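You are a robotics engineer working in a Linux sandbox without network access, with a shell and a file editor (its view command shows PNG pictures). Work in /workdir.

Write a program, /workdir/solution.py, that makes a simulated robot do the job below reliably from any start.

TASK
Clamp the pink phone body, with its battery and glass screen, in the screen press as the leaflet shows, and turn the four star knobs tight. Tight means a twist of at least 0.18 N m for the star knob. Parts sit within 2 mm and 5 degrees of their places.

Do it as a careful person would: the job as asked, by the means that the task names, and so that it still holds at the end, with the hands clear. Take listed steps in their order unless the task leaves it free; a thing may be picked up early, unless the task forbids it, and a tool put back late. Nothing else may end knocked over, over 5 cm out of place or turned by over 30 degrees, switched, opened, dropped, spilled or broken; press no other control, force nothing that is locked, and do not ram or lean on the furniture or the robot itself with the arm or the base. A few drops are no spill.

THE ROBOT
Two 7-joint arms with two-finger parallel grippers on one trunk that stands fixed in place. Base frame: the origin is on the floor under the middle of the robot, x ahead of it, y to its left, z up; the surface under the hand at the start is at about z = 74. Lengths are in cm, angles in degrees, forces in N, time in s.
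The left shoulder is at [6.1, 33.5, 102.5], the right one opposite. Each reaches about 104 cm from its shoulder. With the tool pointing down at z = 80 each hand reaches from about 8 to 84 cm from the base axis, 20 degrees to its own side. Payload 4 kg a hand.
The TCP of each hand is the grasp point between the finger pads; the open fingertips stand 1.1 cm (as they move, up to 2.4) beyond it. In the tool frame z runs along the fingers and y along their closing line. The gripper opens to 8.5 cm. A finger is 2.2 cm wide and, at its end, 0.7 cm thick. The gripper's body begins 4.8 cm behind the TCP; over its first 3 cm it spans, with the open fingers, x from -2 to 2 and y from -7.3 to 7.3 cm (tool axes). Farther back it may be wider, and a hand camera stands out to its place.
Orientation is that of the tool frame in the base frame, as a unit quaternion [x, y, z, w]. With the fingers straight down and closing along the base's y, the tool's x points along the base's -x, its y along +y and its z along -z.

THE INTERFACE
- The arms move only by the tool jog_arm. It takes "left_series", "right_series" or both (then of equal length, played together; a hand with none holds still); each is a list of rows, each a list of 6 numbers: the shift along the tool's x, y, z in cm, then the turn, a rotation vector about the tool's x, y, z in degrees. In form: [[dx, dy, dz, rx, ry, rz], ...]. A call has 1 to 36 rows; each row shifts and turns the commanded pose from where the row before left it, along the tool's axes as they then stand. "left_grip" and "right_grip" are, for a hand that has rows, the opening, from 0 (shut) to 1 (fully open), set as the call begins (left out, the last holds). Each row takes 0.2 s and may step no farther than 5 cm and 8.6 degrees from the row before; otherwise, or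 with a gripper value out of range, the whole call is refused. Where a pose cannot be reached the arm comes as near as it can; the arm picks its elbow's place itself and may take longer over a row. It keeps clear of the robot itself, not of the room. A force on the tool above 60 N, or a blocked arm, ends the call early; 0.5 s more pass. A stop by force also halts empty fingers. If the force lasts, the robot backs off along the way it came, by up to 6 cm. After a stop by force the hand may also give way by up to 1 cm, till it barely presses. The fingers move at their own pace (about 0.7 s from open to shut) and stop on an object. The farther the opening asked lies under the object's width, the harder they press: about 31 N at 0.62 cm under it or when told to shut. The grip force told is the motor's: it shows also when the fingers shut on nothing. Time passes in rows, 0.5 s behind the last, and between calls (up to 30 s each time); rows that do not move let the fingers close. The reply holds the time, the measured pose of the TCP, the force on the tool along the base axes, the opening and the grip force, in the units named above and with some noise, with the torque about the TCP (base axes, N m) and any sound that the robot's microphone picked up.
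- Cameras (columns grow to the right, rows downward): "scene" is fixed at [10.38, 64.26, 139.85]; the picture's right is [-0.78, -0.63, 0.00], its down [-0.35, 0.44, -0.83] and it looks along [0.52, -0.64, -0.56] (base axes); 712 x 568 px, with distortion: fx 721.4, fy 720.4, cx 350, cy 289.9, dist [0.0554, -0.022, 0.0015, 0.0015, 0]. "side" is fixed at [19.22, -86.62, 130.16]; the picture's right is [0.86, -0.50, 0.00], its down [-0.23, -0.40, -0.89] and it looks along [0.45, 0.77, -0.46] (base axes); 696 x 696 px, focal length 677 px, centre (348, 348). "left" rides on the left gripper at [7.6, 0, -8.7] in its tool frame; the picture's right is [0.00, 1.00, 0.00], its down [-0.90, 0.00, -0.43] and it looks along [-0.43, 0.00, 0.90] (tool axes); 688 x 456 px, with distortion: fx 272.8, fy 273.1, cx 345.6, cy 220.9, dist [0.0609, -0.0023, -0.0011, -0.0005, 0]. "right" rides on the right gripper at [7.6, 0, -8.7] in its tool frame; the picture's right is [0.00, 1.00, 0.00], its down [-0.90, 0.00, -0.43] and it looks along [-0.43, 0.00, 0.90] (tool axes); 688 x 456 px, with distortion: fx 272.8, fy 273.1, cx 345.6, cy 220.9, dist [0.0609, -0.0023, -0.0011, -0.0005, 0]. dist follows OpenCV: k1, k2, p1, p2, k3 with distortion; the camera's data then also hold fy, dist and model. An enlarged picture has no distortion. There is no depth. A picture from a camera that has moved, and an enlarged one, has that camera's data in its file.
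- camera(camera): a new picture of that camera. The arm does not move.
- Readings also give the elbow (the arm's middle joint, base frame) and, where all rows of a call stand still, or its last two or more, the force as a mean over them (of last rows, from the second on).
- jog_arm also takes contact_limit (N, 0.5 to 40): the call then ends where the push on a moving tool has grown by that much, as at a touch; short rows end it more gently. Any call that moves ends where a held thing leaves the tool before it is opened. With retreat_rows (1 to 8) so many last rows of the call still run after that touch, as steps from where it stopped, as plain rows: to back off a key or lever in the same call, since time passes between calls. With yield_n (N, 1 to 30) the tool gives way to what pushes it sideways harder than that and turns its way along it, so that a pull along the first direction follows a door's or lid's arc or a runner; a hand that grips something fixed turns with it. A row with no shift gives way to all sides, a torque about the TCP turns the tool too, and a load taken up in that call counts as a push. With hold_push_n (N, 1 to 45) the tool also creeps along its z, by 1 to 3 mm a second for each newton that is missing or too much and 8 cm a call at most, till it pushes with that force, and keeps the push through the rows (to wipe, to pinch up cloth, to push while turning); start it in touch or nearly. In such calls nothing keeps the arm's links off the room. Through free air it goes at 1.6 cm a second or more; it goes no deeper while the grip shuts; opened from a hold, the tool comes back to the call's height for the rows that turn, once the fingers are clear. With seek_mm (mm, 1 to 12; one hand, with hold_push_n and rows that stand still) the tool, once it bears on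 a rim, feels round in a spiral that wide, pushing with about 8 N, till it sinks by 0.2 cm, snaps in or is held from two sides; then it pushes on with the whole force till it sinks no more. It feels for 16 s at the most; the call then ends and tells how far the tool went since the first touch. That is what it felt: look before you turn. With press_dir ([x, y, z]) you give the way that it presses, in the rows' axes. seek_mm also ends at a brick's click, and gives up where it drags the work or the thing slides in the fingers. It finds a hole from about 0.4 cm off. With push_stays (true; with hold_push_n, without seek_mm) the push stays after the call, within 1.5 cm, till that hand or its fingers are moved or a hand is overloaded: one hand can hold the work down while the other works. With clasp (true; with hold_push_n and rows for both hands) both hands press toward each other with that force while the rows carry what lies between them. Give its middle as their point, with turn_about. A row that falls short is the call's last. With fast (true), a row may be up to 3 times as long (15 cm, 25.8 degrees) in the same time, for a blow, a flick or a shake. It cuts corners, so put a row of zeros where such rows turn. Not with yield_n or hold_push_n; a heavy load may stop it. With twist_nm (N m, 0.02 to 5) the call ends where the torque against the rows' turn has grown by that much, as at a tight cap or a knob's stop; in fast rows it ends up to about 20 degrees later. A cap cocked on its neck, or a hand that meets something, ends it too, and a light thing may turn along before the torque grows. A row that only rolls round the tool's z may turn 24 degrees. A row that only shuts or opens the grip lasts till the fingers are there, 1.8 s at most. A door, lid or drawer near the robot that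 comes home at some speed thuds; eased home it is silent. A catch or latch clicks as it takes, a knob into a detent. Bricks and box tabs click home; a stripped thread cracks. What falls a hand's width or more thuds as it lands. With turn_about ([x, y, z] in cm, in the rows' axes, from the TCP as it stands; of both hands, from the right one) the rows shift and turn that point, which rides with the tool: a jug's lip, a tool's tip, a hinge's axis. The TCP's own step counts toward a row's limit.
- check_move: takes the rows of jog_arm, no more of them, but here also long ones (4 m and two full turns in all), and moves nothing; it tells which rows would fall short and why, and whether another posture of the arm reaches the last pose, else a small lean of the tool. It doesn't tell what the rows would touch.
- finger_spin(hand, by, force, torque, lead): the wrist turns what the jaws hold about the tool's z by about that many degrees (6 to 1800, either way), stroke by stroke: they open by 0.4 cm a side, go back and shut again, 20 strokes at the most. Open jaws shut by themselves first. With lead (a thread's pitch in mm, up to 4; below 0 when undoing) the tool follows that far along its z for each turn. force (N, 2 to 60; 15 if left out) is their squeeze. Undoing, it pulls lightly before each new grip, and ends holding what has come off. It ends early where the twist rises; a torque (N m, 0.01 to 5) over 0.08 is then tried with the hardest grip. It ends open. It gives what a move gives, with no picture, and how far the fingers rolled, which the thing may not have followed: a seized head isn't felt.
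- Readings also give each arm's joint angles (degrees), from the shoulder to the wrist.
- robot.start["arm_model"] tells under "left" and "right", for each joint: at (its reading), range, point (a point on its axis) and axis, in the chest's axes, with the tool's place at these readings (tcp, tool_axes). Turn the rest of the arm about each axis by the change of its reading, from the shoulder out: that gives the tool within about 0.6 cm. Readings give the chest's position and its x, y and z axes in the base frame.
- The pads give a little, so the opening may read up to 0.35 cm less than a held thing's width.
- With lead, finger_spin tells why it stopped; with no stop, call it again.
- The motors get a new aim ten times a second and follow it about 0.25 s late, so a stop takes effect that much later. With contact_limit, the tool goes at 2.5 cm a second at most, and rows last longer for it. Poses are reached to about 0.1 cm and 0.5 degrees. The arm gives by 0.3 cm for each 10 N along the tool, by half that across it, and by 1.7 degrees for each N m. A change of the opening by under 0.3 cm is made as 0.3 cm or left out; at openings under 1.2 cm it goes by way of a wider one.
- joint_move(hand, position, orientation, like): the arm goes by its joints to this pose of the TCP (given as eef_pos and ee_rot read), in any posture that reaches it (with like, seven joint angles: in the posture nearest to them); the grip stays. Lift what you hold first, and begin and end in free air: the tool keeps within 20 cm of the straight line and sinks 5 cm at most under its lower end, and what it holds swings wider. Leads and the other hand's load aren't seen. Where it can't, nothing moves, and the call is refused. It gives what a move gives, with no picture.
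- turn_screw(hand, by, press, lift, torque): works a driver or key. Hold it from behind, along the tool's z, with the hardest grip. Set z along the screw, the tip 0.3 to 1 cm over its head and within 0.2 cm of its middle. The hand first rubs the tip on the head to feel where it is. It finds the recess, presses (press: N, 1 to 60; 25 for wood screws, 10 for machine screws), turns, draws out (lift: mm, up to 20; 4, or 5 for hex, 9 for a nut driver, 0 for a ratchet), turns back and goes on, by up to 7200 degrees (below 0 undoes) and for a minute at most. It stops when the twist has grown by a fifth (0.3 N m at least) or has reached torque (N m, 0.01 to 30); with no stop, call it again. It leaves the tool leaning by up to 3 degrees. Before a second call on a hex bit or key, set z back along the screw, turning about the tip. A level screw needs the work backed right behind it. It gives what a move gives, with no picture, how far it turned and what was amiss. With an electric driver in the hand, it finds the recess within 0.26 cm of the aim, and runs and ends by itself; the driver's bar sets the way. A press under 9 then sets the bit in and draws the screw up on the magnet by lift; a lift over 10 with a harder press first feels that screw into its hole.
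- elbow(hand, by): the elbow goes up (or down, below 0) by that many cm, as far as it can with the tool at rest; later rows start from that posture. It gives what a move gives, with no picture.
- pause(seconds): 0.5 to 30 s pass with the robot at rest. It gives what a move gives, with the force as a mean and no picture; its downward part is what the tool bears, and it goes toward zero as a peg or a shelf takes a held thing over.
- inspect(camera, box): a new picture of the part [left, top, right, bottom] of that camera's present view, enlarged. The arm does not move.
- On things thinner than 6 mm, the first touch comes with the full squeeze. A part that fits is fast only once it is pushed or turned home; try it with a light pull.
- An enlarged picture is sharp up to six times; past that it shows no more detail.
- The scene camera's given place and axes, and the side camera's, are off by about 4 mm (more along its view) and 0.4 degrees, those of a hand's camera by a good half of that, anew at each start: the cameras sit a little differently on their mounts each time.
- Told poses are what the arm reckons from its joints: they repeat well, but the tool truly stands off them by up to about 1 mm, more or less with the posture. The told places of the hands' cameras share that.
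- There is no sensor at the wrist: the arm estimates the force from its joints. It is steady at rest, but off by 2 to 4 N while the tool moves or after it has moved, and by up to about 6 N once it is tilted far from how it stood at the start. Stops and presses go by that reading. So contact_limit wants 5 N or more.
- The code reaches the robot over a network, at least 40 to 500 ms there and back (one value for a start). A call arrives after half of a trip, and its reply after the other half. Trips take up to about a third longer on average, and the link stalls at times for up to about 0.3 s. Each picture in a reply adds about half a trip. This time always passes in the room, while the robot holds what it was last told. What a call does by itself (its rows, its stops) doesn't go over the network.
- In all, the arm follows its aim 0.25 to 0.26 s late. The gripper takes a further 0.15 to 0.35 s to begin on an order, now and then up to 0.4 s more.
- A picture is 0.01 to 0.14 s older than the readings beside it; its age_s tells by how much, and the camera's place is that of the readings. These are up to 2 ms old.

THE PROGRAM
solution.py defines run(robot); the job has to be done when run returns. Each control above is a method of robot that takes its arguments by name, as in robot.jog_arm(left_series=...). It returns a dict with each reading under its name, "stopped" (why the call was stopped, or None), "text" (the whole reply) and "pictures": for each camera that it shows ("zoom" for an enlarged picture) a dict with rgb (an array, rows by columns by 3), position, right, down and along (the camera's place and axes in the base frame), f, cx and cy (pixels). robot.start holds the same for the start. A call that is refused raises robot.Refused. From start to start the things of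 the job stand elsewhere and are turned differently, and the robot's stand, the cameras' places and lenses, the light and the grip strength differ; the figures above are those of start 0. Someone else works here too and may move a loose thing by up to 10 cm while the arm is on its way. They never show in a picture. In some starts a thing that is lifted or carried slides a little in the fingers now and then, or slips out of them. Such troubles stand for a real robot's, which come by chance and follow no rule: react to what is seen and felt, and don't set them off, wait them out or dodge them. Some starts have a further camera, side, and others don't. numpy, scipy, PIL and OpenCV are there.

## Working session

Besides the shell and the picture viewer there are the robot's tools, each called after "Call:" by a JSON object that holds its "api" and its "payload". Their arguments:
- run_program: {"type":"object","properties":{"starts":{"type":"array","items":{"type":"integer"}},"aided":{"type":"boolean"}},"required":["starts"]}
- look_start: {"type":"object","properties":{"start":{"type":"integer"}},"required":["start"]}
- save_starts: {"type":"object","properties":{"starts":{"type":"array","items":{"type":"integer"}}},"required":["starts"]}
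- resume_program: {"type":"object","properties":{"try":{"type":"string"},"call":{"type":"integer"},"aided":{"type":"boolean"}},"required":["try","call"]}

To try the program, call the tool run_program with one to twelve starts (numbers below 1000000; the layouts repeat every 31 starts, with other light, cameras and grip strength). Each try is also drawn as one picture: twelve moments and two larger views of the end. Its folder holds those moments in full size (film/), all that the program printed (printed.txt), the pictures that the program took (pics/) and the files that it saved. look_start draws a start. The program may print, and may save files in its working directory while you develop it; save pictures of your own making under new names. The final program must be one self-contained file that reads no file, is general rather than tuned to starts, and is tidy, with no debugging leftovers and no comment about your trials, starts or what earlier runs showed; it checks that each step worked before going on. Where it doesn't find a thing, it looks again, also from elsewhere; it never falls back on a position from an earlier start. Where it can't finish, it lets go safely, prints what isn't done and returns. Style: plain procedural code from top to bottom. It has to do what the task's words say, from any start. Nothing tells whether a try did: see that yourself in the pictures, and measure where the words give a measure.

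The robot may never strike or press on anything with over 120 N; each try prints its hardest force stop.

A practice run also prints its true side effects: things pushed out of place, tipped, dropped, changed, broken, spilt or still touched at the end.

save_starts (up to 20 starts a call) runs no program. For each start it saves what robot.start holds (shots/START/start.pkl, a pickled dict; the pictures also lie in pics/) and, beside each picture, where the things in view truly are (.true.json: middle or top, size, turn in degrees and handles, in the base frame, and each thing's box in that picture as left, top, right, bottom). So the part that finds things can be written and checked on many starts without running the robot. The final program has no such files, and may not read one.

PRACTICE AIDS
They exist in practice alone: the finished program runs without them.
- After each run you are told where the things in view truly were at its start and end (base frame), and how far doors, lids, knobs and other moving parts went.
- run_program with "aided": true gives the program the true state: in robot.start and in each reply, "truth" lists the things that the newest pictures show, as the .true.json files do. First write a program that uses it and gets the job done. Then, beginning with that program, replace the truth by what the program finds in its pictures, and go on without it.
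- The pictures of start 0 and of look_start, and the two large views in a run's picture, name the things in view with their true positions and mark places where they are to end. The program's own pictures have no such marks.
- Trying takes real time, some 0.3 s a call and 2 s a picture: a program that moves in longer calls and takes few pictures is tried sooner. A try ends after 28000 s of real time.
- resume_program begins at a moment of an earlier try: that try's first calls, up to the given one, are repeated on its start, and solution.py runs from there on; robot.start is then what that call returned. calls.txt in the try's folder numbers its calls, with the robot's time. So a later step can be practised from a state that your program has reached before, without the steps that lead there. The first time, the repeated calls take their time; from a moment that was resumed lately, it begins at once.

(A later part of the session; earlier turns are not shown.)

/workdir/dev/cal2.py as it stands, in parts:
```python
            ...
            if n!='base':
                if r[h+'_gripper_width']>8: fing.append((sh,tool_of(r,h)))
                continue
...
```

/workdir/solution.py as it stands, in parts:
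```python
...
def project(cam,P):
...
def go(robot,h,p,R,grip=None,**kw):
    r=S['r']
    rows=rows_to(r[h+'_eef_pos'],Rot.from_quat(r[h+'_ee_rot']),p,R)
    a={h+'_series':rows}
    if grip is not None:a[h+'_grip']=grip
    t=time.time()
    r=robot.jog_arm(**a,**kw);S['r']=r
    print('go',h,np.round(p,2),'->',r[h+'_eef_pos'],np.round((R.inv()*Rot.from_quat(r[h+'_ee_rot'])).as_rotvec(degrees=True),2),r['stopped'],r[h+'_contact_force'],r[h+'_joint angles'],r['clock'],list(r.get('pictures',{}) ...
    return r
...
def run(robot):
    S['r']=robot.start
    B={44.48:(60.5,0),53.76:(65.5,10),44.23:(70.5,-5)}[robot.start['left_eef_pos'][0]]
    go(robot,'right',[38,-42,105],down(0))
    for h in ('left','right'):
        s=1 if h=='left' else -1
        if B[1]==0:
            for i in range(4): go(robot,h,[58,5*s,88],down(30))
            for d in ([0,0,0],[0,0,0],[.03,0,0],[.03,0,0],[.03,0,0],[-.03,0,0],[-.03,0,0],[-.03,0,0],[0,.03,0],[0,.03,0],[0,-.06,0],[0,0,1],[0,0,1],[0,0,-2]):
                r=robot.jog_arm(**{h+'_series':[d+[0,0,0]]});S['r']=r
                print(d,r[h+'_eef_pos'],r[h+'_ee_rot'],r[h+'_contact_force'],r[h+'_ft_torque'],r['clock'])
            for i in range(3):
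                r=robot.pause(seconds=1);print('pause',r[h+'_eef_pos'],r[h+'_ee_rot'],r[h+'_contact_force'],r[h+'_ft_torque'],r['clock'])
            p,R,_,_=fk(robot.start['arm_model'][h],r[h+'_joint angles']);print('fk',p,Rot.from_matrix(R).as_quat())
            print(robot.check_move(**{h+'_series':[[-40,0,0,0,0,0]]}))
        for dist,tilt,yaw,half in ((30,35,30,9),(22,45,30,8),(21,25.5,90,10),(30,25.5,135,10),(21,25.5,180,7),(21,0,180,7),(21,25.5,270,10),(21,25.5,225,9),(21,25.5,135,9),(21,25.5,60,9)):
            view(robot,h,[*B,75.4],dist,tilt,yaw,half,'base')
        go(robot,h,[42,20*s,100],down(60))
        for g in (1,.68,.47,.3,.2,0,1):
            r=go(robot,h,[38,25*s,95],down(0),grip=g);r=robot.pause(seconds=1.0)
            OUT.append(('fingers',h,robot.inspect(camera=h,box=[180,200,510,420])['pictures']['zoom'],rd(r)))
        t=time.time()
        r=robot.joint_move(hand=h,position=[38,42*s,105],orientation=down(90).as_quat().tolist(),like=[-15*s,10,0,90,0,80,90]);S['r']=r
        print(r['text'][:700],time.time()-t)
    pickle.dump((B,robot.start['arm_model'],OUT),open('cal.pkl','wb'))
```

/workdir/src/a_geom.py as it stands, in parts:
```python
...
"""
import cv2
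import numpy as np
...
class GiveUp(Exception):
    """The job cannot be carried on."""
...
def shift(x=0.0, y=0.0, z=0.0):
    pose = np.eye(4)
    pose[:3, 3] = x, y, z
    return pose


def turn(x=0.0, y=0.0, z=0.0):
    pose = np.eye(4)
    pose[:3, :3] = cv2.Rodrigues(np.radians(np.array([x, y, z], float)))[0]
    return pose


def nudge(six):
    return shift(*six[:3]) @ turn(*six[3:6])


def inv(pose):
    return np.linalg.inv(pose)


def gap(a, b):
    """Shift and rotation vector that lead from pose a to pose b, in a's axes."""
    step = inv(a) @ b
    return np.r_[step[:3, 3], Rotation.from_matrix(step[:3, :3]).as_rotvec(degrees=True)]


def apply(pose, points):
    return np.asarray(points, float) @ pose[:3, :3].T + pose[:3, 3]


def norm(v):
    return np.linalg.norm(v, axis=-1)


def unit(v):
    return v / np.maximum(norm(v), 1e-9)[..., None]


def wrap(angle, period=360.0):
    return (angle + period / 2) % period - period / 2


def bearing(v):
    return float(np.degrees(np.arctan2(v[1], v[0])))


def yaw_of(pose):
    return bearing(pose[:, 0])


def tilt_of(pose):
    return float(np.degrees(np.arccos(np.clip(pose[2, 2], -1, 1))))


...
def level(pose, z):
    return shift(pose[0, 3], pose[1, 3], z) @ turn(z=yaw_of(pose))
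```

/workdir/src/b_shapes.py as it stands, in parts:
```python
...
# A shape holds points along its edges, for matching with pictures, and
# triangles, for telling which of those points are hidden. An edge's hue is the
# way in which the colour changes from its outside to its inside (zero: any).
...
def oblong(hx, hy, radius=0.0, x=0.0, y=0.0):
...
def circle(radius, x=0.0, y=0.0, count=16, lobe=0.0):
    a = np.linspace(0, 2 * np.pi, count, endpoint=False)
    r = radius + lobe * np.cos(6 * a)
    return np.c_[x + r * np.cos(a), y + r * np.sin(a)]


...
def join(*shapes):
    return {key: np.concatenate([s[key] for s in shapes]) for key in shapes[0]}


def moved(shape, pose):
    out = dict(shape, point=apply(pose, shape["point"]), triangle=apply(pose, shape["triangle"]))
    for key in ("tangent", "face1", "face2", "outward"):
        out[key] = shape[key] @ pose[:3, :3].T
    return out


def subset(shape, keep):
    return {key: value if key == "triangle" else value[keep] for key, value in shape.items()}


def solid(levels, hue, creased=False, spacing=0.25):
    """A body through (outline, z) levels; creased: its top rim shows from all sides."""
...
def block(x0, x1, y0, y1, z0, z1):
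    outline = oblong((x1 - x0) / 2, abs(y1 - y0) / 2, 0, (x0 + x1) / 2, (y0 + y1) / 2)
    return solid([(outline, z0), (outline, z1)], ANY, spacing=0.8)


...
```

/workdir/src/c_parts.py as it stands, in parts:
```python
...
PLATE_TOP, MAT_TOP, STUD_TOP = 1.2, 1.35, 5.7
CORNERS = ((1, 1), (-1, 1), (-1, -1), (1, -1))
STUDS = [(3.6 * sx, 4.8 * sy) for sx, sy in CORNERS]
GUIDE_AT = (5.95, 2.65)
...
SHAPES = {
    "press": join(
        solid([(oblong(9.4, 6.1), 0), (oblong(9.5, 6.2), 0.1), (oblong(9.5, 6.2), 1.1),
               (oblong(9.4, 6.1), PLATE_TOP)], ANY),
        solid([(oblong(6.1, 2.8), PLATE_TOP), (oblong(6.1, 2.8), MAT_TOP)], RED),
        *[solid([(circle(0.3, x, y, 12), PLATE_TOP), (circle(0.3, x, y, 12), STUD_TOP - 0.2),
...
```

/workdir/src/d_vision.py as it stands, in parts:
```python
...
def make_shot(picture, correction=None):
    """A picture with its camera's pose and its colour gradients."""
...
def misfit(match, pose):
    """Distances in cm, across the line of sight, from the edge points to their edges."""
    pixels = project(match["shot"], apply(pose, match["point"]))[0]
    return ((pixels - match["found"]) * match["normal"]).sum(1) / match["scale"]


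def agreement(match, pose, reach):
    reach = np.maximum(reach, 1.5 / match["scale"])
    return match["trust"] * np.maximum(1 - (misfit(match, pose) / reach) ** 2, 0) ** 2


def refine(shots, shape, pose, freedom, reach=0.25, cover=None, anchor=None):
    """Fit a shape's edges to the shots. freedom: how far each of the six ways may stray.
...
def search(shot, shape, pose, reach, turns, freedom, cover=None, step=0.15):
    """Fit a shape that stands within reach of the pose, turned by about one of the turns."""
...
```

View /workdir/view/a.png

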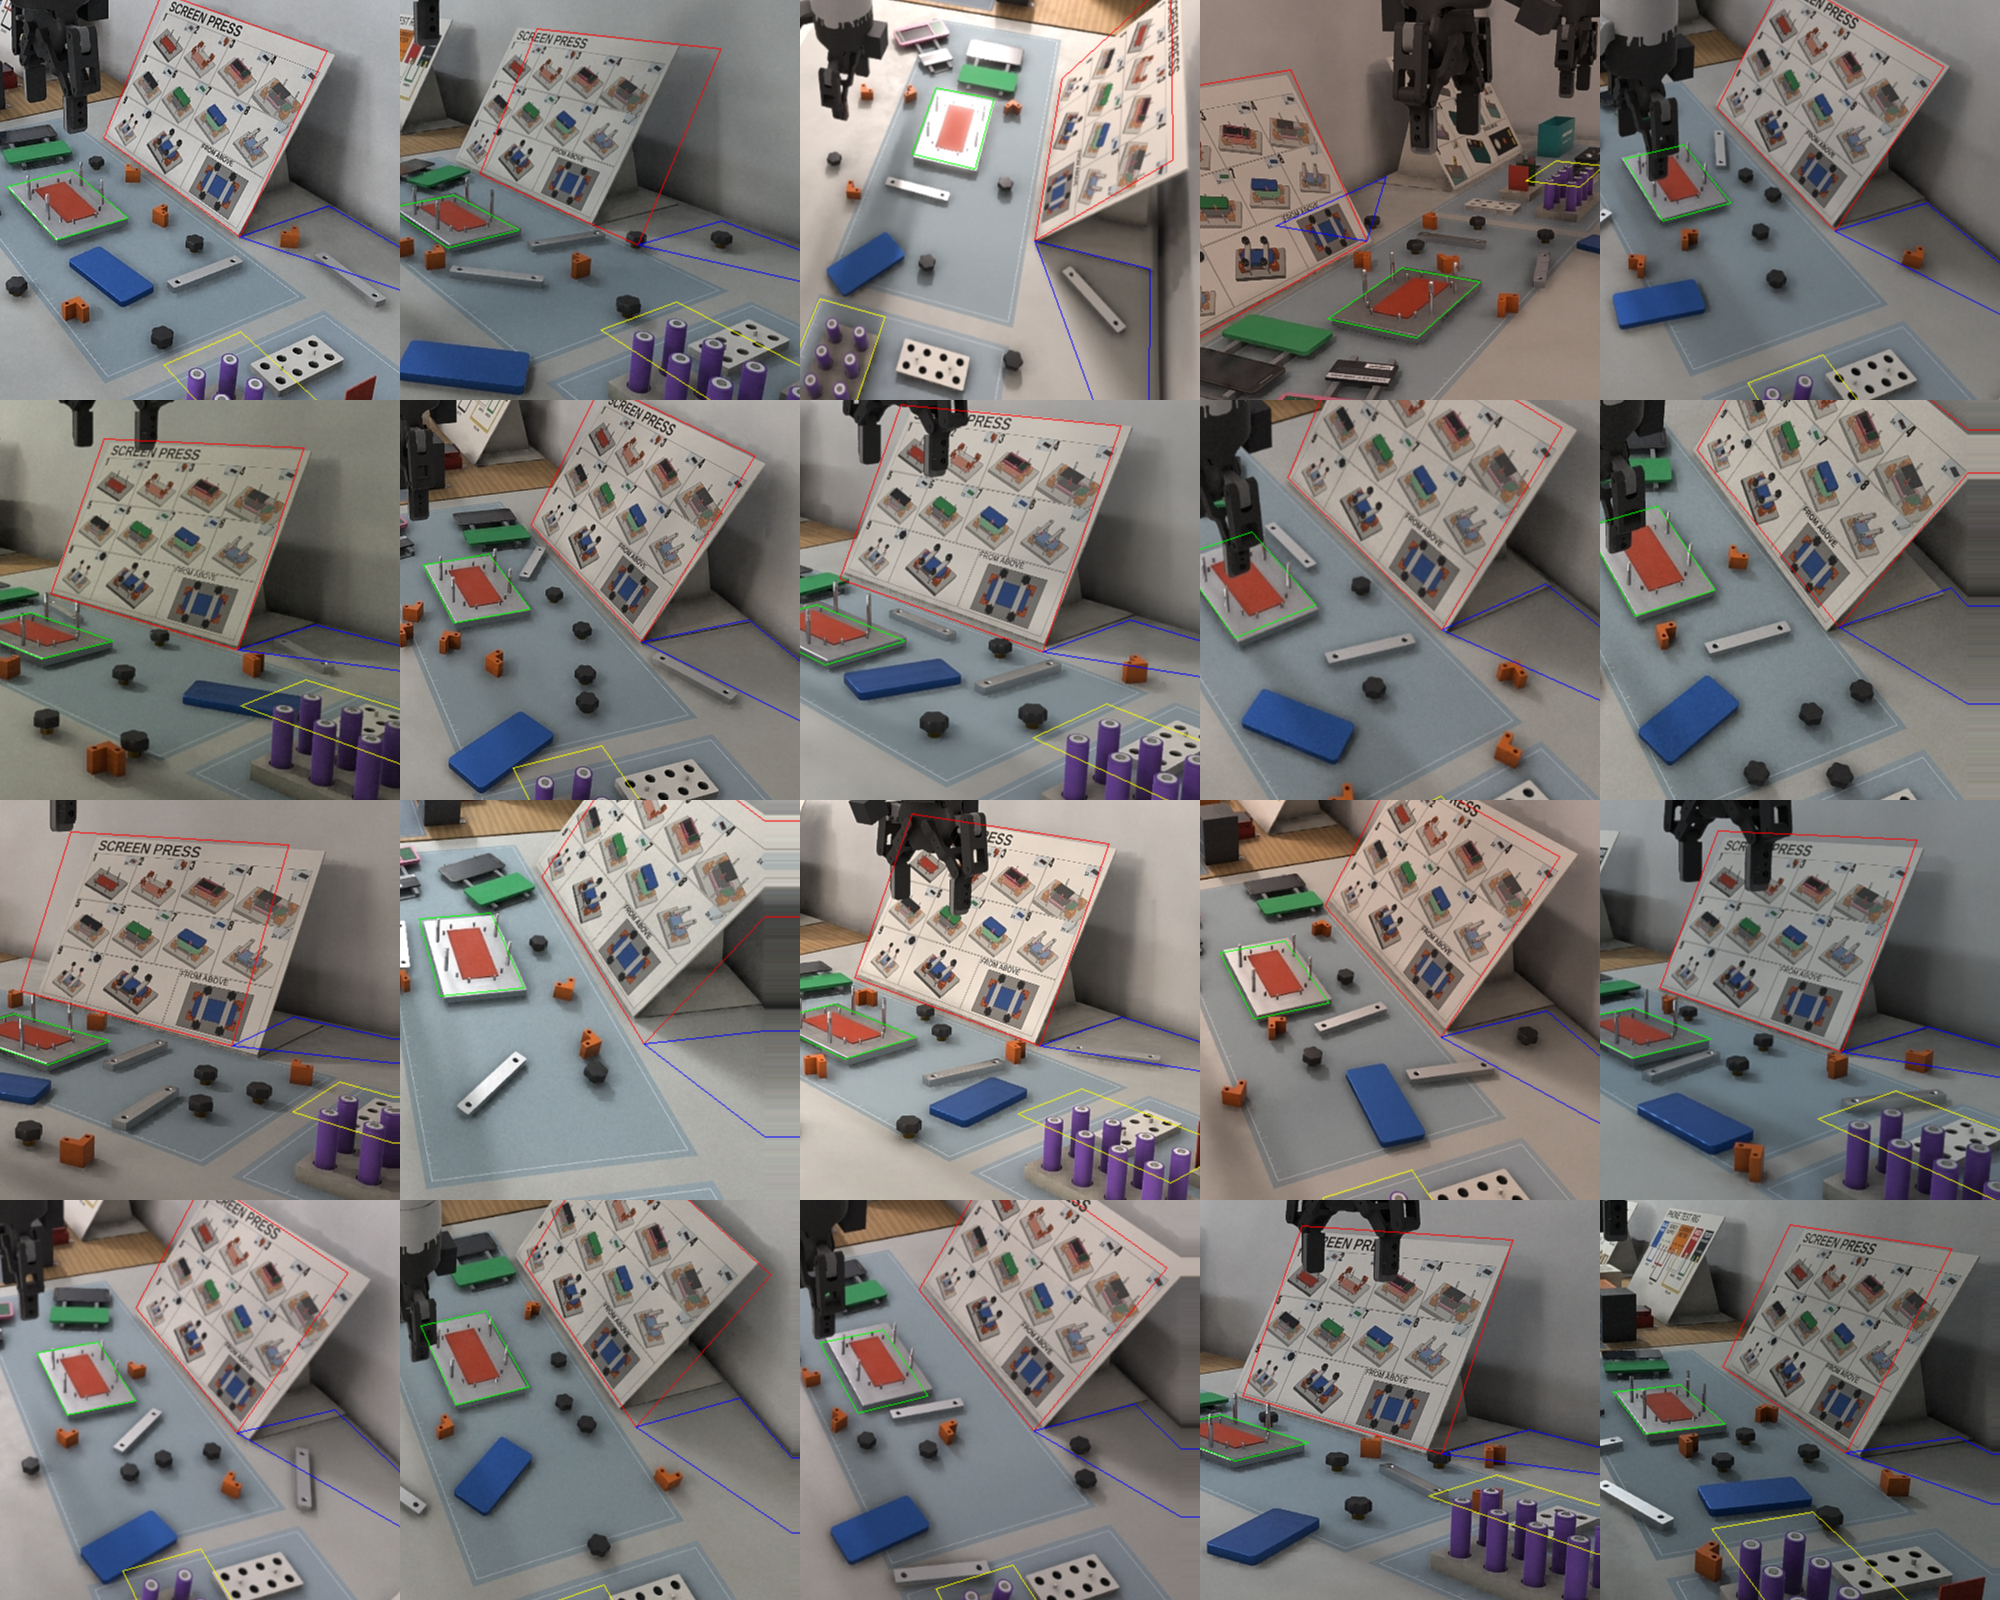

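```bash
cd /workdir; df -h . | tail -1; cat >> src/c_parts.py <<'E'
PADS = join(*[solid([(oblong(1.1, 0.39, 0, 0, y), -2.6), (oblong(1.1, 0.39, 0, 0, y), 1.15)],
                    DARK, spacing=0.1) for y in (-4.675, 4.675)])
PADS = subset(PADS, (PADS["point"][:, 2] > -2.2)
              & ((abs(PADS["point"][:, 1]) < 4.6) | (PADS["point"][:, 2] > 0.4)))

# size: the box round it; period: the turn after which it looks the same; width: between the jaws;
# side: the heights between which the jaws can bear; tips: the fingertips' height over its foot;
# entry: the height in the press at which it meets its seat; push: the force that seats it.
KINDS = {
    "guide": dict(name="corner guide", size=(2.6, 2.6, 2.4), period=360, width=2.6,
                  side=(0.0, 2.4), tips=0.9, entry=2.1, push=12),
    "body": dict(name="phone body", size=(12.4, 5.8, 0.7), period=360, width=5.8,
                 side=(0.1, 0.7), tips=0.05, entry=3.6, push=8),
    "battery": dict(name="battery", size=(7.0, 4.0, 0.4), period=360, width=4.0,
                    side=(0.0, 0.4), tips=0.12, entry=2.05, push=6),
    "glass": dict(name="glass screen", size=(12.4, 5.8, 0.3), period=180, width=5.8,
                  side=(0.0, 0.3), tips=-0.02, entry=3.6, push=6),
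    "foam": dict(name="foam pad", size=(12.3, 5.7, 0.6), period=180, width=5.7,
                 side=(0.0, 0.6), tips=0.1, entry=3.6, push=6),
    "plate": dict(name="pressure plate", size=(12.4, 5.8, 1.0), period=180, width=5.8,
                  side=(0.0, 1.0), tips=0.22, entry=3.6, push=8),
    "bar": dict(name="cross bar", size=(12.0, 1.8, 1.0), period=180, width=1.8,
                side=(0.0, 1.0), tips=0.22, entry=STUD_TOP, push=8),
    "knob": dict(name="star knob", size=(2.8, 2.8, 2.0), period=60, width=2.5,
                 side=(0.7, 1.8), tips=0.55, entry=STUD_TOP, push=6),
}

SEATS = {
    "guide": [shift(sx * GUIDE_AT[0], sy * GUIDE_AT[1], PLATE_TOP) @ turn(z=90 * k)
              for k, (sx, sy) in enumerate(CORNERS)],
    "body": [shift(z=MAT_TOP)],
    "battery": [shift(-1.2, 0, MAT_TOP + 0.25)],
    "glass": [shift(z=MAT_TOP + 0.7)],
    "foam": [shift(z=MAT_TOP + 1.0)],
    "plate": [shift(z=MAT_TOP + 1.6)],
    "bar": [shift(x, 0, MAT_TOP + 2.6) @ turn(z=90) for x in (-3.6, 3.6)],
    "knob": [shift(*STUDS[k], MAT_TOP + 3.6) for k in (1, 3, 0, 2)],
}


E
cat > src/e_arm.py <<'E'
# ---------------------------------------------------------------- the arms

HANDS = ("left", "right")
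DOWN = turn(y=180)
FULL_WIDTH = 8.5
UPPER_ARM, FOREARM, WRIST_TO_TCP, STRETCH = 42.1, 31.4, 30.95, 72.7


def call(job, control, **arguments):
    reply = getattr(job["robot"], control)(**arguments)
    if "left_eef_pos" in reply:
        job["now"] = reply
    return reply


def tool(job, hand):
    pose = shift(*job["now"][hand + "_eef_pos"])
    pose[:3, :3] = Rotation.from_quat(job["now"][hand + "_ee_rot"]).as_matrix()
    return pose


def opening(job, hand):
    return float(job["now"][hand + "_gripper_width"])


def force(job, hand):
    return np.array(job["now"][hand + "_contact_force"], float)


def tip(width):
    """How far the fingertips stand beyond the TCP; the fingers swing on links."""
    return np.sqrt(5.75 ** 2 - (width / 2 - 0.55) ** 2) - 3.27


def hand_blocks(width):
    """The gripper, its cameras and the wrist as boxes in the tool frame."""
    w, t = width / 2, tip(width)
    finger = [(1.1, w, w + 0.8, t - 3.8, t), (0.8, w + 0.8, w + 1.6, t - 4.0, t - 1.0),
              (1.4, w + 0.1, w + 2.2, t - 6.5, t - 3.7), (1.4, w + 1.0, w + 3.2, t - 7.5, t - 4.6),
              (2.0, 0.6 * w, w + 2.0, -7.8, t - 6.0)]
    return [(-x, x, s * y0, s * y1, z0, z1) for x, y0, y1, z0, z1 in finger for s in (1, -1)] + [
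        (-1.5, 1.5, -7.3, 7.3, -8.0, -4.8), (-3.8, 3.8, -6.5, 6.5, -12.0, -6.5),
        (-4.4, 4.4, -4.4, 4.4, -34.0, -12.0), (-6.8, -3.0, -2.5, 2.5, -11.5, -6.8),
        (3.0, 8.5, -4.6, 4.6, -17.0, -13.0), (4.0, 10.2, -2.0, 2.0, -12.0, -7.2)]


def box_points(x0, x1, y0, y1, z0, z1, spacing):
    """Points all over the faces of a box."""
    lines = [np.linspace(a, b, int(np.ceil(abs(b - a) / spacing)) + 1)
             for a, b in ((x0, x1), (y0, y1), (z0, z1))]
    points = np.stack(np.meshgrid(*lines, indexing="ij"), -1)
    face = np.ones(points.shape[:3], bool)
    face[1:-1, 1:-1, 1:-1] = False
    return points[face]


@lru_cache(maxsize=None)
def hand_points(width):
    """Points on the hand, and the room that each should keep round it."""
    points = np.concatenate([box_points(*b, 0.6 if k < 4 else 1.2 if k < 10 else 2.5)
                             for k, b in enumerate(hand_blocks(width))])
    return points, np.interp(points[:, 2], (-12, -5, -1.5), (1.5, 0.7, 0.1))


def hand_cover(width, pose):
    return apply(pose, np.concatenate([block(*b)["triangle"] for b in hand_blocks(width)[:12]]))


def wrist_of(pose):
    return pose[:3, 3] - WRIST_TO_TCP * pose[:3, 2]


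def posture(job, hand, pose):
    """With the elbow up: the arm's stretch, the wrist's bend, its twist and the tool's roll."""
    line = wrist_of(pose) - job["shoulder"][hand]
    stretch = float(norm(line))
    ahead = line / stretch
    upward = unit(np.array([0.0, 0.0, 1.0]) - ahead[2] * ahead)
    cos = np.clip((stretch ** 2 + FOREARM ** 2 - UPPER_ARM ** 2) / (2 * stretch * FOREARM), -1, 1)
    sin = np.sqrt(1 - cos ** 2)
    forearm, under = cos * ahead - sin * upward, -sin * ahead - cos * upward
    local = pose[:3, :3].T @ forearm
    twist = bearing((pose[:3, 2] @ under, pose[:3, 2] @ np.cross(forearm, under)))
    return stretch, float(np.degrees(np.arccos(np.clip(local[2], -1, 1)))), twist, bearing(local)


def reachable(job, hand, pose, spare=0.0):
    stretch, bend, twist, roll = posture(job, hand, pose)
    return 28 < stretch <= STRETCH + 0.01 - spare and 25 < bend < 110 and abs(twist) < 75 and abs(roll) < 155


def drawn_in(job, hand, pose):
    """The pose, shifted toward the shoulder on the level as far as the arm's length demands."""
    line = wrist_of(pose) - job["shoulder"][hand]
    over = norm(line[:2]) - np.sqrt(STRETCH ** 2 - line[2] ** 2)
    return shift(*(-max(over, 0.0) * unit(line[:2]))) @ pose


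def obstacle(pose, x0, x1, y0, y1, z0, z1):
    return (inv(pose @ shift((x0 + x1) / 2, (y0 + y1) / 2, (z0 + z1) / 2)),
            np.array([x1 - x0, y1 - y0, z1 - z0]) / 2)


def part_box(kind):
    x, y, z = KINDS[kind]["size"]
    return -x / 2, x / 2, -y / 2, y / 2, 0.0, z


def furniture(job, hand):
    """Boxes round the press, the leaflet, the wall and the work places to either side."""
    press, leaflet = job["press"][hand], job["leaflet"]
    boxes = [obstacle(press, *b) for b in (
        (-9.5, 9.5, -6.2, 6.2, -1, PLATE_TOP), (-150, 150, 39, 80, -50, 150),
        (41.5, 90, -11, -0.5, -1, 1.8), (43.8, 90, -9.5, -1.5, -1, 7), (42.5, 90, 1.5, 13, -1, 1.6),
        (52, 90, 0, 15, -1, 7), (52, 120, 18, 40, -1, 30), (-120, -43, 0, 40, -1, 13))]
    boxes += [obstacle(press, x - 0.3, x + 0.3, y - 0.3, y + 0.3, 0, STUD_TOP) for x, y in STUDS]
    reach = 21.3
    if leaflet is None:
        leaflet, reach = press @ shift(y=17.5), 32.0
    return boxes + [obstacle(leaflet @ turn(x=LEAFLET_SLOPE), -reach, reach, -1, 31, -1.5, 0),
                    obstacle(leaflet @ turn(x=LEAFLET_SLOPE), 4 - reach, reach - 4, -1, 26, -14, 0),
                    obstacle(leaflet, -reach, reach, 0, 20, -1, 0.5)]


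def obstacles(job, hand, but=None):
    boxes = furniture(job, hand)
    for kind, seat in job["placed"]:
        if seat is not but:
            arms = [(-1.3, 1.3, 0.3, 1.3, 0, 2.4), (0.3, 1.3, -1.3, 1.3, 0, 2.4)]
            boxes += [obstacle(job["press"][hand] @ seat, *b)
                      for b in (arms if kind == "guide" else [part_box(kind)])]
    return boxes + [obstacle(p["pose"], *part_box(p["kind"])) for p in job["loose"] if p is not but]


def distances(points, boxes):
    """From each point to the nearest box; below zero inside one."""
    nearest = np.full(len(points), 99.0)
    for into, half in boxes:
        out = abs(apply(into, points)) - half
        nearest = np.minimum(nearest, norm(np.maximum(out, 0)) + np.minimum(out.max(1), 0))
    return nearest


def room(job, hand, pose, width, boxes):
    """How much more room than it needs the hand has at this pose."""
    points, need = hand_points(round(width, 1))
    points = apply(pose, points)
    if (points[:, 2] - need).min() < job["press"][hand][2, 3] - 0.15:
        return -1.0
    return float((distances(points, boxes) - need).min())


def between(a, b, step=4.0, swing=8.0):
    """Poses along the straight way from a to b."""
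    change = gap(a, b)
    count = int(max(1, np.ceil(norm(change[:3]) / step), np.ceil(norm(change[3:]) / swing)))
    return [a @ nudge(change * (k + 1) / count) for k in range(count)]


def jog(job, hand, poses, width=None, **options):
    """Lead the hand through the poses. Gives the reason if it was stopped.

    Rows count from the commanded pose, which is not told: job["aim"] follows it.
    """
    if width is not None:
        options[hand + "_grip"] = float(np.clip(width / FULL_WIDTH, 0, 1))
    for first in range(0, len(poses), 36):
        way = [job["aim"][hand]] + poses[first:first + 36]
        options[hand + "_series"] = [gap(a, b).round(4).tolist() for a, b in zip(way, way[1:])]
        stopped = call(job, "jog_arm", **options)["stopped"]
        off, gone = gap(way[-1], tool(job, hand)), gap(way[0], way[-1])
        lost = stopped or norm(off[:3]) > 0.8 or norm(off[3:]) > 3
        belief = 1.0 if lost else min(0.7, 0.04 * norm(gone[:3]))
        job["aim"][hand] = way[-1] @ nudge(belief * off)
        if stopped:
            return stopped
    return None


def move(job, hand, pose, width=None, step=4.0, **options):
    return jog(job, hand, between(job["aim"][hand], pose, step), width, **options)


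def grip(job, hand, width):
    jog(job, hand, [job["aim"][hand]] * 3, width)


def settle(job, hand, pose, tolerance=0.04):
    """Go to the pose and correct until the readings agree with it."""
    move(job, hand, pose)
    for _ in range(4):
        off = gap(tool(job, hand), pose)
        if norm(off[:3]) < tolerance and norm(off[3:]) < 0.3:
            break
        move(job, hand, job["aim"][hand] @ nudge(0.7 * off))
        job["aim"][hand] = pose


def lean_and_yaw(pose):
    """A tool's orientation as a turn about the vertical, followed by a lean (a rotation vector)."""
    axis = np.cross([0.0, 0.0, -1.0], pose[:3, 2])
    lean = unit(axis) * (180 - tilt_of(pose))
    return lean, yaw_of(inv(turn(*lean)) @ pose @ DOWN)


def route(job, hand, goal, height):
    """Poses that go up to the height, across, and down to the goal, rolling the way the wrist can."""
    start = job["aim"][hand]
    a, b = (drawn_in(job, hand, shift(z=max(height - p[2, 3], 0)) @ p) for p in (start, goal))
    (lean_a, yaw_a), (lean_b, yaw_b) = lean_and_yaw(a), lean_and_yaw(b)
    roll = bearing(start[:3, :3].T @ (wrist_of(start) - np.array(job["now"][hand + "_elbow"])))
    roll += wrap(posture(job, hand, a)[3] - roll)
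    swing = wrap(bearing(wrist_of(b) - job["shoulder"][hand]) - bearing(wrist_of(a) - job["shoulder"][hand]))
    expected = swing + roll - posture(job, hand, b)[3]
    yaw_by = expected + wrap(yaw_b - yaw_a - expected)
    count = int(max(1, np.ceil(norm(b[:3, 3] - a[:3, 3]) / 3.5),
                    np.ceil((abs(yaw_by) + norm(lean_b - lean_a)) / 8.2)))
    across = [drawn_in(job, hand, shift(*(a[:3, 3] + t * (b[:3, 3] - a[:3, 3])))
                       @ turn(*(lean_a + t * (lean_b - lean_a))) @ turn(z=yaw_a + t * yaw_by) @ DOWN)
              for t in np.arange(1, count + 1) / count]
    return between(start, a, 3.0) + across + between(b, goal, 3.0)


def way_is_clear(job, hand, poses, width, load):
    boxes = obstacles(job, hand)
    if any(room(job, hand, pose, width, boxes) < 0.5 for pose in poses):
        return False
    return load is None or all(distances(apply(pose, load), boxes).min() > 0.8 for pose in poses)


def travel(job, hand, goal, width=None, load=None):
    """Take the hand to a pose in free air, by the lowest clear way. load: points on what it holds."""
    start = job["aim"][hand]
    widest = max(opening(job, hand), width or 0.0)
    for rise in (0, 2, 4, 7, 11, 16, 22):
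        poses = route(job, hand, goal, min(start[2, 3], goal[2, 3]) + rise)
        middle = [p for p in poses if min(norm(gap(p, q) * (1, 1, 0, 0.1, 0.1, 0.1))
                                          for q in (start, goal)) > 0.5]
        if not job["press"] or way_is_clear(job, hand, middle, widest, load):
            break
    stopped = jog(job, hand, poses, width)
    off = gap(tool(job, hand), goal)
    if stopped or norm(off[:3]) > 1.0 or norm(off[3:]) > 3.0:
        above = drawn_in(job, hand, shift(z=7) @ goal)
        move(job, hand, drawn_in(job, hand, shift(z=7) @ job["aim"][hand]))
        change_posture(job, hand, above)
        move(job, hand, goal)


def change_posture(job, hand, pose):
    """Go to the pose by the joints, ending with the elbow up."""
    stretch, bend, twist, roll = posture(job, hand, pose)
    line = wrist_of(pose) - job["shoulder"][hand]
    elbow = np.arccos(np.clip((stretch ** 2 - UPPER_ARM ** 2 - FOREARM ** 2) / (2 * UPPER_ARM * FOREARM), -1, 1))
    raised = bearing((norm(line[:2]), line[2])) + bearing((UPPER_ARM + FOREARM * np.cos(elbow), FOREARM * np.sin(elbow)))
    side = -1 if hand == "left" else 1
    like = [side * bearing(line), 90 - raised, 0.0, np.degrees(elbow), -side * twist, bend, side * roll]
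    call(job, "joint_move", hand=hand, position=pose[:3, 3].tolist(), like=[float(a) for a in like],
         orientation=Rotation.from_matrix(pose[:3, :3]).as_quat().tolist())
    job["aim"][hand] = tool(job, hand)


def park(job, hand):
    side = 1 if hand == "left" else -1
    roll = np.clip(posture(job, hand, job["aim"][hand])[3], -110, 110)
    place = job["shoulder"][hand] + (36, 12 * side, -4)
    if norm(job["aim"][hand][:3, 3] - place) > 2:
        travel(job, hand, shift(*place) @ turn(z=180 + 18 * side - roll) @ DOWN)


def take_turn(job, hand):
    """Only one hand works over the bench at a time."""
    park(job, HANDS[1 - HANDS.index(hand)])


E
cat > src/f_look.py <<'E'
# ---------------------------------------------------------------- looking with the hands

def look(job, hand, points=None):
    """A picture from the hand, enlarged round the points if any are given."""
    if points is None:
        picture = call(job, "camera", camera=hand)["pictures"][hand]
    else:
        lens = dict(job["lens"][hand], pose=tool(job, hand) @ job["mount"][hand])
        pixels = np.clip(project(lens, points)[0], 0, lens["size"])
        low, high = pixels.min(0), pixels.max(0)
        half = lens["size"] / 2 * np.clip(((high - low) / lens["size"]).max(), 0.17, 0.9)
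        middle = np.clip((low + high) / 2, half, lens["size"] - half)
        box = [int(v) for v in np.r_[middle - half, middle + half]]
        picture = call(job, "inspect", camera=hand, box=box)["pictures"]["zoom"]
    shot = make_shot(picture, job["correction"][hand])
    shot["tool"] = shot["told"] @ inv(job["mount"][hand])
    shot["cover"] = hand_cover(opening(job, hand), shot["tool"])
    return shot


def around(kind, pose, margin):
    x0, x1, y0, y1, z0, z1 = (-9.5, 9.5, -6.2, 6.2, 0, 2) if kind == "press" else part_box(kind)
    return apply(pose, box_points(x0 - margin, x1 + margin, y0 - margin, y1 + margin, z0, z1, 99))


def view_pose(job, hand, point, distance, rolls=None):
    """A tool pose from which the hand's camera looks at the point as steeply as it can."""
    boxes = obstacles(job, hand) if job["press"] else None
    outward = bearing(point - job["shoulder"][hand])
    roll_now = posture(job, hand, job["aim"][hand])[3]
    choices = []
    for lean in range(0, 70, 8):
        for roll in rolls or range(-140, 141, 35):
            pose = turn(z=outward) @ turn(y=-lean) @ turn(z=180 - roll) @ DOWN
            camera = pose @ job["mount"][hand]
            pose = shift(*(point - apply(camera, (0, -0.1 * distance, distance)))) @ pose
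            choices.append((180 - tilt_of(camera) + 0.3 * lean + 0.08 * abs(roll - roll_now), pose))
    for _, pose in sorted(choices, key=lambda choice: choice[0]):
        if reachable(job, hand, pose) and (boxes is None or room(job, hand, pose, FULL_WIDTH, boxes) > 1):
            return pose
    return None


def calibrate(job, hand):
    """Find how the hand's camera sits on its mount, from the press and the hand's own fingertips."""
    take_turn(job, hand)
    press = job["press"][hand]
    way = 1 if posture(job, hand, job["aim"][hand])[3] > 0 else -1
    stations = []
    for roll, distance in ((120, 30), (30, 20), (-80, 23)):
        pose = view_pose(job, hand, apply(press, (0, 0, MAT_TOP)), distance, [way * roll, way * (roll - 30)])
        if pose is None:
            continue
        travel(job, hand, pose, FULL_WIDTH)
        call(job, "pause", seconds=0.5)
        at = tool(job, hand)
        stations.append((at, look(job, hand, around("press", press, 1.0)),
                         look(job, hand, apply(at, PADS["point"] * (1, 1.1, 1)))))
    mount = job["mount"][hand]
    mount = mount @ nudge(np.mean([gap(at @ mount, shot["told"]) for at, shot, _ in stations], 0))
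    job["mount"][hand] = mount
    correction = np.zeros(6)
    for rough in (True, False):
        sights = []
        for _, scene, fingers in stations:
            if rough:
                fit = search(scene, SHAPES["press"], press, 1.2, (-1.5, 0, 1.5), (1,) * 6)
            else:
                fit = refine([scene], SHAPES["press"], press, (0.1,) * 6, 0.15)
            if fit["share"] > 0.5:
                sights.append((fit, None))
            at = fingers["told"] @ inv(mount)
            fit = refine([fingers], PADS, at, (0.3, 0.3, 0.4, 0.2, 0.2, 0.2), 0.5 if rough else 0.25)
            if fit["share"] > 0.45 and not rough:
                sights.append((fit, at))
        if sum(at is None for _, at in sights) < 2:
            raise GiveUp("the press could not be measured")
        weights = [np.sqrt(agreement(fit["matches"][0], fit["pose"], 0.07) * fit["matches"][0]["length"]) / 0.02
                   for fit, _ in sights]

        def errors(x):
            out = [x[:6] / (0.2, 0.2, 0.3, 0.2, 0.2, 0.2), x[9:11] / 0.2]
            for (fit, at), weight, play in zip(sights, weights, x[12:].reshape(-1, 6)):
                match = fit["matches"][0]
                match["shot"]["pose"] = match["shot"]["told"] @ nudge(x[:6])
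                pose = level(press, press[2, 3]) @ nudge(x[6:12]) if at is None else at
                out += [misfit(match, pose @ nudge(play)) * weight, play / (0.03, 0.03, 0.03, 0.05, 0.05, 0.05)]
            return np.concatenate(out)

        x = least_squares(errors, np.r_[correction, np.zeros(6 + 6 * len(sights))], loss="soft_l1", max_nfev=25).x
        correction, press = x[:6], level(press, press[2, 3]) @ nudge(x[6:12])
        for _, scene, fingers in stations:
            scene["pose"], fingers["pose"] = (shot["told"] @ nudge(correction) for shot in (scene, fingers))
    job["correction"][hand], job["press"][hand] = nudge(correction), press
    note("calibrated", hand, correction, gap(turn(z=-90), press), [round(f["share"], 2) for f, _ in sights])


def assembly(job):
    return join(SHAPES["press"], *[moved(SHAPES[kind], seat) for kind, seat in job["placed"]])


E
sed -i 's/^import cv2$/from functools import lru_cache\n\nimport cv2/' src/a_geom.py
sed -i 's/^CORNERS = /LEAFLET_SLOPE = 62.0\nCORNERS = /' src/c_parts.py
cat > dev/debug.py <<'E'

# ======== development only
import pickle as _pk, time as _tm, os as _os
np.set_printoptions(precision=3,suppress=True,linewidth=220)
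_D={'n':0,'k':0,'log':[],'t':_tm.time(),'clock':0}
def note(*a):
    print('[%d %.0fs]'%(_D['n'],_D['clock']),*[round(float(x),3) if isinstance(x,(float,np.floating)) else x for x in a],flush=True)
def show(tag,shot,*fits):
    img=np.clip(shot['rgb'][:,:,::-1]*1.2,0,255).astype(np.uint8).copy()
    for fit in fits:
        for m in fit['matches']:
            if m['shot']['rgb'] is not shot['rgb']: continue
            px=project(m['shot'],apply(fit['pose'],m['point']))[0];a=agreement(m,fit['pose'],.09)
            for p,w in zip(px,a): cv2.circle(img,(int(p[0]*16),int(p[1]*16)),16,(0,255,0) if w>.5 else (255,0,255),-1,cv2.LINE_AA,4)
    cv2.putText(img,'%d %s %s'%(_D['n'],tag,' '.join('%.2f'%f['share'] for f in fits)),(5,20),0,.7,(0,255,255),2)
    _D['k']+=1
    cv2.imwrite('dbg_%04d_%s.jpg'%(_D['n'],tag.replace(' ','_')),img)
_call=call
def call(job,control,**arguments):
    r=_call(job,control,**arguments);_D['n']+=1;_D['clock']=r.get('clock',_D['clock'])
    extra=[l for l in r['text'].split('\n') if not l.startswith(('left_','right_','chest','clock','left joints','right joints'))] if control not in('inspect','camera') else []
    if extra: note('   <%s>'%control,' | '.join(extra)[:300])
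    return r
E
cat > dev/build.py <<'E'
import glob,sys,re
src=''.join(open(f).read() for f in sorted(glob.glob('/workdir/src/[a-z]_*.py')))
if len(sys.argv)>1 and sys.argv[1]=='final':
    src=''.join(l for l in src.splitlines(True) if not re.match(r'\s*(note|show)\(',l))
    src=src.rstrip()+'\n'
else:
    src+=open('/workdir/dev/debug.py').read()+''.join(open(f).read() for f in sys.argv[1:])
compile(src,'s','exec')
open('/workdir/solution.py','w').write(src)
E
cat > src/h_handle.py <<'E'
# ---------------------------------------------------------------- choosing a grip

def grip_pose(kind, yaw, lean, along=0.0):
    """The tool's pose in the part's frame: jaws level, leaning about their closing line."""
    spec = KINDS[kind]
    leaning = DOWN @ turn(y=lean)
    pad = apply(leaning, box_points(-1.1, 1.1, 0, 0, tip(spec["width"]) - 3.7, tip(spec["width"]), 0.1))
    tips = spec["tips"] if kind not in ("guide", "knob") else np.interp(abs(lean), (10, 45), (spec["tips"], 0.3))
    rise = tips - pad[:, 2].min()
    bearing_part = pad[(pad[:, 2] + rise >= spec["side"][0]) & (pad[:, 2] + rise <= spec["side"][1])]
    return turn(z=yaw) @ shift(along - bearing_part[:, 0].mean(), 0, rise) @ leaning


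def begin(robot):
    job = {"robot": robot, "now": robot.start, "press": {}, "leaflet": None, "placed": [], "loose": [],
           "aim": {}, "shoulder": {}, "lens": {}, "mount": {}, "correction": {}}
    chest = shift(*robot.start["chest position"])
    chest[:3, :3] = np.array(robot.start["chest axes"], float).T
    for hand in HANDS:
        shot = make_shot(call(job, "camera", camera=hand)["pictures"][hand])
        job["aim"][hand] = tool(job, hand)
        job["shoulder"][hand] = apply(chest, [6.0, 33.0 if hand == "left" else -33.0, 0])
        job["lens"][hand] = {key: shot[key] for key in ("f", "centre", "dist", "size")}
        job["mount"][hand] = inv(tool(job, hand)) @ shot["told"]
        job["correction"][hand] = np.eye(4)
    return job
E
cat > dev/x1.py <<'E'
def xpick(job,hand,part,seat):
    kind=part['kind'];spec=KINDS[kind];best=None
    goal=job['press'][hand]@seat
    for yaw in {'guide':(0,90,180,270),'knob':range(0,360,60)}.get(kind,(0,180)):
      for lean in (0,10,-10,20,-20):
        G=grip_pose(kind,yaw,lean,{0:.3,90:.3,180:-.3,270:-.3}[yaw] if kind=='guide' else 0)
        for a in range(0,360,spec['period']):
            g=goal@turn(z=a)
            if reachable(job,hand,part['pose']@G) and reachable(job,hand,shift(z=5)@g@G):
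                c=abs(lean)*10+abs(posture(job,hand,g@G)[3])*.3+abs(posture(job,hand,part['pose']@G)[3])*.3
                if (best is None or c<best[0]) and room(job,hand,part['pose']@G,spec['width']+1.4,obstacles(job,hand,part))>0: best=(c,G,seat@turn(z=a),yaw,lean)
    _,G,seat,yaw,lean=best;note('PICK',kind,hand,yaw,lean)
    take_turn(job,hand)
    travel(job,hand,drawn_in(job,hand,shift(z=6)@part['pose']@G),8.5)
    sh=look(job,hand,around(kind,part['pose'],1))
    f=search(sh,SHAPES[kind],part['pose'],.6,(0,),(.5,.5,.15,.2,.2,5));show('pick '+kind,sh,f)
    note('seen',gap(part['pose'],f['pose']),f['share'])
    P=level(f['pose'],f['pose'][2,3])
    move(job,hand,shift(z=spec['size'][2]+.5)@P@G,spec['width']+1.4)
    settle(job,hand,P@G,.06);t0=tool(job,hand)
    grip(job,hand,spec['width']-.7)
    note('gripped',opening(job,hand),job['now'][hand+'_finger_force'],force(job,hand),gap(P@G,t0),gap(P@G,tool(job,hand)))
    held=inv(tool(job,hand))@P
    move(job,hand,drawn_in(job,hand,shift(z=3)@P@G),step=1.5)
    job['loose']=[p for p in job['loose'] if p is not part]
    held=xheld(job,hand,kind,held)
    return held,seat
def xheld(job,hand,kind,held):
    sh=look(job,hand,around(kind,tool(job,hand)@held,.5))
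    f=refine([sh],SHAPES[kind],sh['tool']@held,(.2,.2,.1,1.5,1.5,2),.25);show('held '+kind,sh,f)
    new=inv(sh['tool'])@f['pose'];note('held',gap(held,new),f['share'],f['length'],opening(job,hand));return new
def xpress(job,hand,kind,held):
    sh=look(job,hand,around('press',job['press'][hand],0))
    cov=None if held is None else apply(sh['tool']@held,SHAPES[kind]['triangle'])
    f=refine([sh],assembly(job),job['press'][hand],(.1,.1,.1,.1,.1,.2),.2,cov);show('press',sh,f)
    note('press',gap(job['press'][hand],f['pose']),f['share'],f['length']);return f['pose']
def xhover(job,hand,kind,held,seat):
    spec=KINDS[kind];G=inv(held);press=job['press'][hand]
    travel(job,hand,drawn_in(job,hand,press@shift(z=6.8-seat[2,3])@seat@G),load=apply(held,box_points(*part_box(kind),1)))
    if kind not in('bar','knob'): move(job,hand,press@shift(z=spec['entry']+.7-seat[2,3])@seat@G,step=1.5)
    held=xheld(job,hand,kind,held);G=inv(held);press=xpress(job,hand,kind,held)
    settle(job,hand,press@shift(z=spec['entry']+.25-seat[2,3])@seat@G)
    note('hover',gap(press@seat,tool(job,hand)@held),force(job,hand))
    return held,press
def xplace(job,hand,kind,held,seat):
    spec=KINDS[kind]
    held,press=xhover(job,hand,kind,held,seat);G=inv(held)
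    st=move(job,hand,press@shift(z=-.5)@seat@G,step=.15,contact_limit=6)
    note('down',st,gap(press@seat,tool(job,hand)@held),force(job,hand))
    jog(job,hand,[job['aim'][hand]]*2);note('still',gap(press@seat,tool(job,hand)@held),force(job,hand))
    if kind=='guide':
      for i in range(2):
        st=move(job,hand,shift(z=-.3)@job['aim'][hand],step=.1)
        note('more',st,gap(press@seat,tool(job,hand)@held),force(job,hand))
      move(job,hand,shift(z=.6)@job['aim'][hand]);note('back',gap(press@seat,tool(job,hand)@held),force(job,hand))
    grip(job,hand,spec['width']+.8);note('opened',gap(press@seat,tool(job,hand)@held),force(job,hand))
    move(job,hand,drawn_in(job,hand,shift(z=7)@job['aim'][hand]),step=2);grip(job,hand,8.5)
    job['placed'].append((kind,seat))
    press=xpress(job,hand,kind,None);job['placed'].pop()
    sh=look(job,hand,around(kind,press@seat,.7))
    f=refine([sh],SHAPES[kind],press@seat,(.2,.2,.2,2,2,3),.25,apply(press,assembly(job)['triangle']));show('placed '+kind,sh,f)
    note('PLACED',kind,gap(press@seat,f['pose']),f['share']);job['placed'].append((kind,seat))
def from_truth(job,truth):
    for t in truth:
        for kind,spec in KINDS.items():
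            if spec['name'] in t['name']:
                job['loose'].append({'kind':kind,'pose':shift(*t['centre'][:2],t['foot_top_z'][0]+.1)@turn(z=t['yaw']+(90 if kind=='bar' else 0))})
def nearest(job,kind,p): return min((q for q in job['loose'] if q['kind']==kind),key=lambda q:norm(q['pose'][:2,3]-p))
def run(robot):
    job=begin(robot)
    job['press']={h:shift(60.5,0,74)@turn(z=-90) for h in HANDS};job['leaflet']=job['press']['left']@shift(y=19.2)
    from_truth(job,robot.start['truth'])
    for h in HANDS: calibrate(job,h)
    for kind,hand,p,k in (('guide','right',(49,-25),3),('guide','right',(72,-11),0),('guide','left',(75,3),1),('guide','right',(85,-26),2),('body','left',(0,0),0),('battery','left',(0,0),0),('glass','left',(0,0),0),('foam','left',(0,0),0),('plate','right',(0,0),0),('bar','right',(69,-26),1)):
        try: held,seat=xpick(job,hand,nearest(job,kind,p),SEATS[kind][k])
        except TypeError: note('no plan',kind);continue
        xplace(job,hand,kind,held,seat)
    _pk.dump({k:v for k,v in job.items() if k not in('robot','now')},open('job.pkl','wb'))
E
python dev/build.py dev/x1.py
```

```text
/dev/vda        252G  1.8G   80G   3% /
```

Call:
{"api": "run_program", "payload": {"starts": [0], "aided": true}}

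```text
start 0: the program crashed; ended at 4 s after 4 calls; force stops 0; side effects: none; picture: runs/006_start0/film.png
truly, at the start (base frame, cm): corner guide middle [84.9, -25.9, 75.2], turned -129.0 degrees; corner guide middle [75.4, 3.4, 75.2], turned 148.0 degrees; corner guide middle [72.1, -11.4, 75.2], turned 104.0 degrees; corner guide middle [49.2, -25.5, 75.2], turned 4.0 degrees; pink phone body middle [42.9, 14.2, 75.3], turned 25.0 degrees; slim battery middle [46.6, 6.0, 75.2], turned 25.0 degrees; glass screen middle [65.5, 28.4, 75.1], turned -8.0 degrees; foam pad middle [64.3, 19.5, 75.3], turned -8.0 degrees; pressure plate middle [57.4, -20.0, 74.5], turned -81.0 degrees; cross bar middle [69.1, -26.4, 74.5], turned -89.0 degrees; cross bar middle [85.5, -37.1, 74.5], turned -4.0 degrees; star knob middle [71.9, 10.3, 75.0], turned 109.0 degrees; star knob middle [56.1, -35.0, 75.0], turned 80.0 degrees; star knob middle [44.8, -16.8, 75.0], turned 60.0 degrees; star knob middle [71.6, -20.3, 75.0], turned 20.0 degrees; parts rest middle [44.7, 10.1, 74.5], turned -65.0 degrees
truly, at the end (base frame, cm): corner guide middle [84.9, -25.9, 75.2], turned -129.0 degrees; corner guide middle [75.4, 3.4, 75.2], turned 148.0 degrees; corner guide middle [72.1, -11.4, 75.2], turned 104.0 degrees; corner guide middle [49.2, -25.5, 75.2], turned 4.0 degrees; pink phone body middle [42.9, 14.2, 75.3], turned 25.0 degrees; slim battery middle [46.6, 6.0, 75.2], turned 25.0 degrees; glass screen middle [65.5, 28.4, 75.1], turned -8.0 degrees; foam pad middle [64.3, 19.5, 75.3], turned -8.0 degrees; pressure plate middle [57.4, -20.0, 74.5], turned -81.0 degrees; cross bar middle [69.1, -26.4, 74.5], turned -89.0 degrees; cross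 bar middle [85.5, -37.1, 74.5], turned -4.0 degrees; star knob middle [71.9, 10.3, 75.0], turned 109.0 degrees; star knob middle [56.1, -35.0, 75.0], turned 80.0 degrees; star knob middle [44.8, -16.8, 75.0], turned 60.0 degrees; star knob middle [71.6, -20.3, 75.0], turned 20.0 degrees; purple cell middle [52.4, -46.5, 77.6], turned -90.0 degrees
[3 4s]    <jog_arm> right hand out of reach, approached as far as the arm can: row 10 (row 10: joint 6, 7 at its end (1 is at the shoulder); short by 0.4 cm and 8.0 degrees)
Traceback (most recent call last):
  File "solution.py", line 943, in run
    for h in HANDS: calibrate(job,h)
                    ~~~~~~~~~^^^^^^^
  File "solution.py", line 766, in calibrate
    take_turn(job, hand)
    ~~~~~~~~~^^^^^^^^^^^
  File "solution.py", line 718, in take_turn
    park(job, HANDS[1 - HANDS.index(hand)])
    ~~~~^^^^^^^^^^^^^^^^^^^^^^^^^^^^^^^^^^^
  File "solution.py", line 713, in park
    travel(job, hand, shift(*place) @ turn(z=180 + 18 * side - roll) @ DOWN)
    ~~~~~~^^^^^^^^^^^^^^^^^^^^^^^^^^^^^^^^^^^^^^^^^^^^^^^^^^^^^^^^^^^^^^^^^^
  File "solution.py", line 686, in travel
    stopped = jog(job, hand, poses, width)
  File "solution.py", line 615, in jog
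    stopped = call(job, "jog_arm", **options)["stopped"]
              ~~~~^^^^^^^^^^^^^^^^^^^^^^^^^^^
  File "solution.py", line 867, in call
    r=_call(job,control,**arguments);_D['n']+=1;_D['clock']=r.get('clock',_D['clock'])
  File "solution.py", line 455, in call
    reply = getattr(job["robot"], control)(**arguments)
Refused: row 1 steps farther than a row can; nothing moved
```

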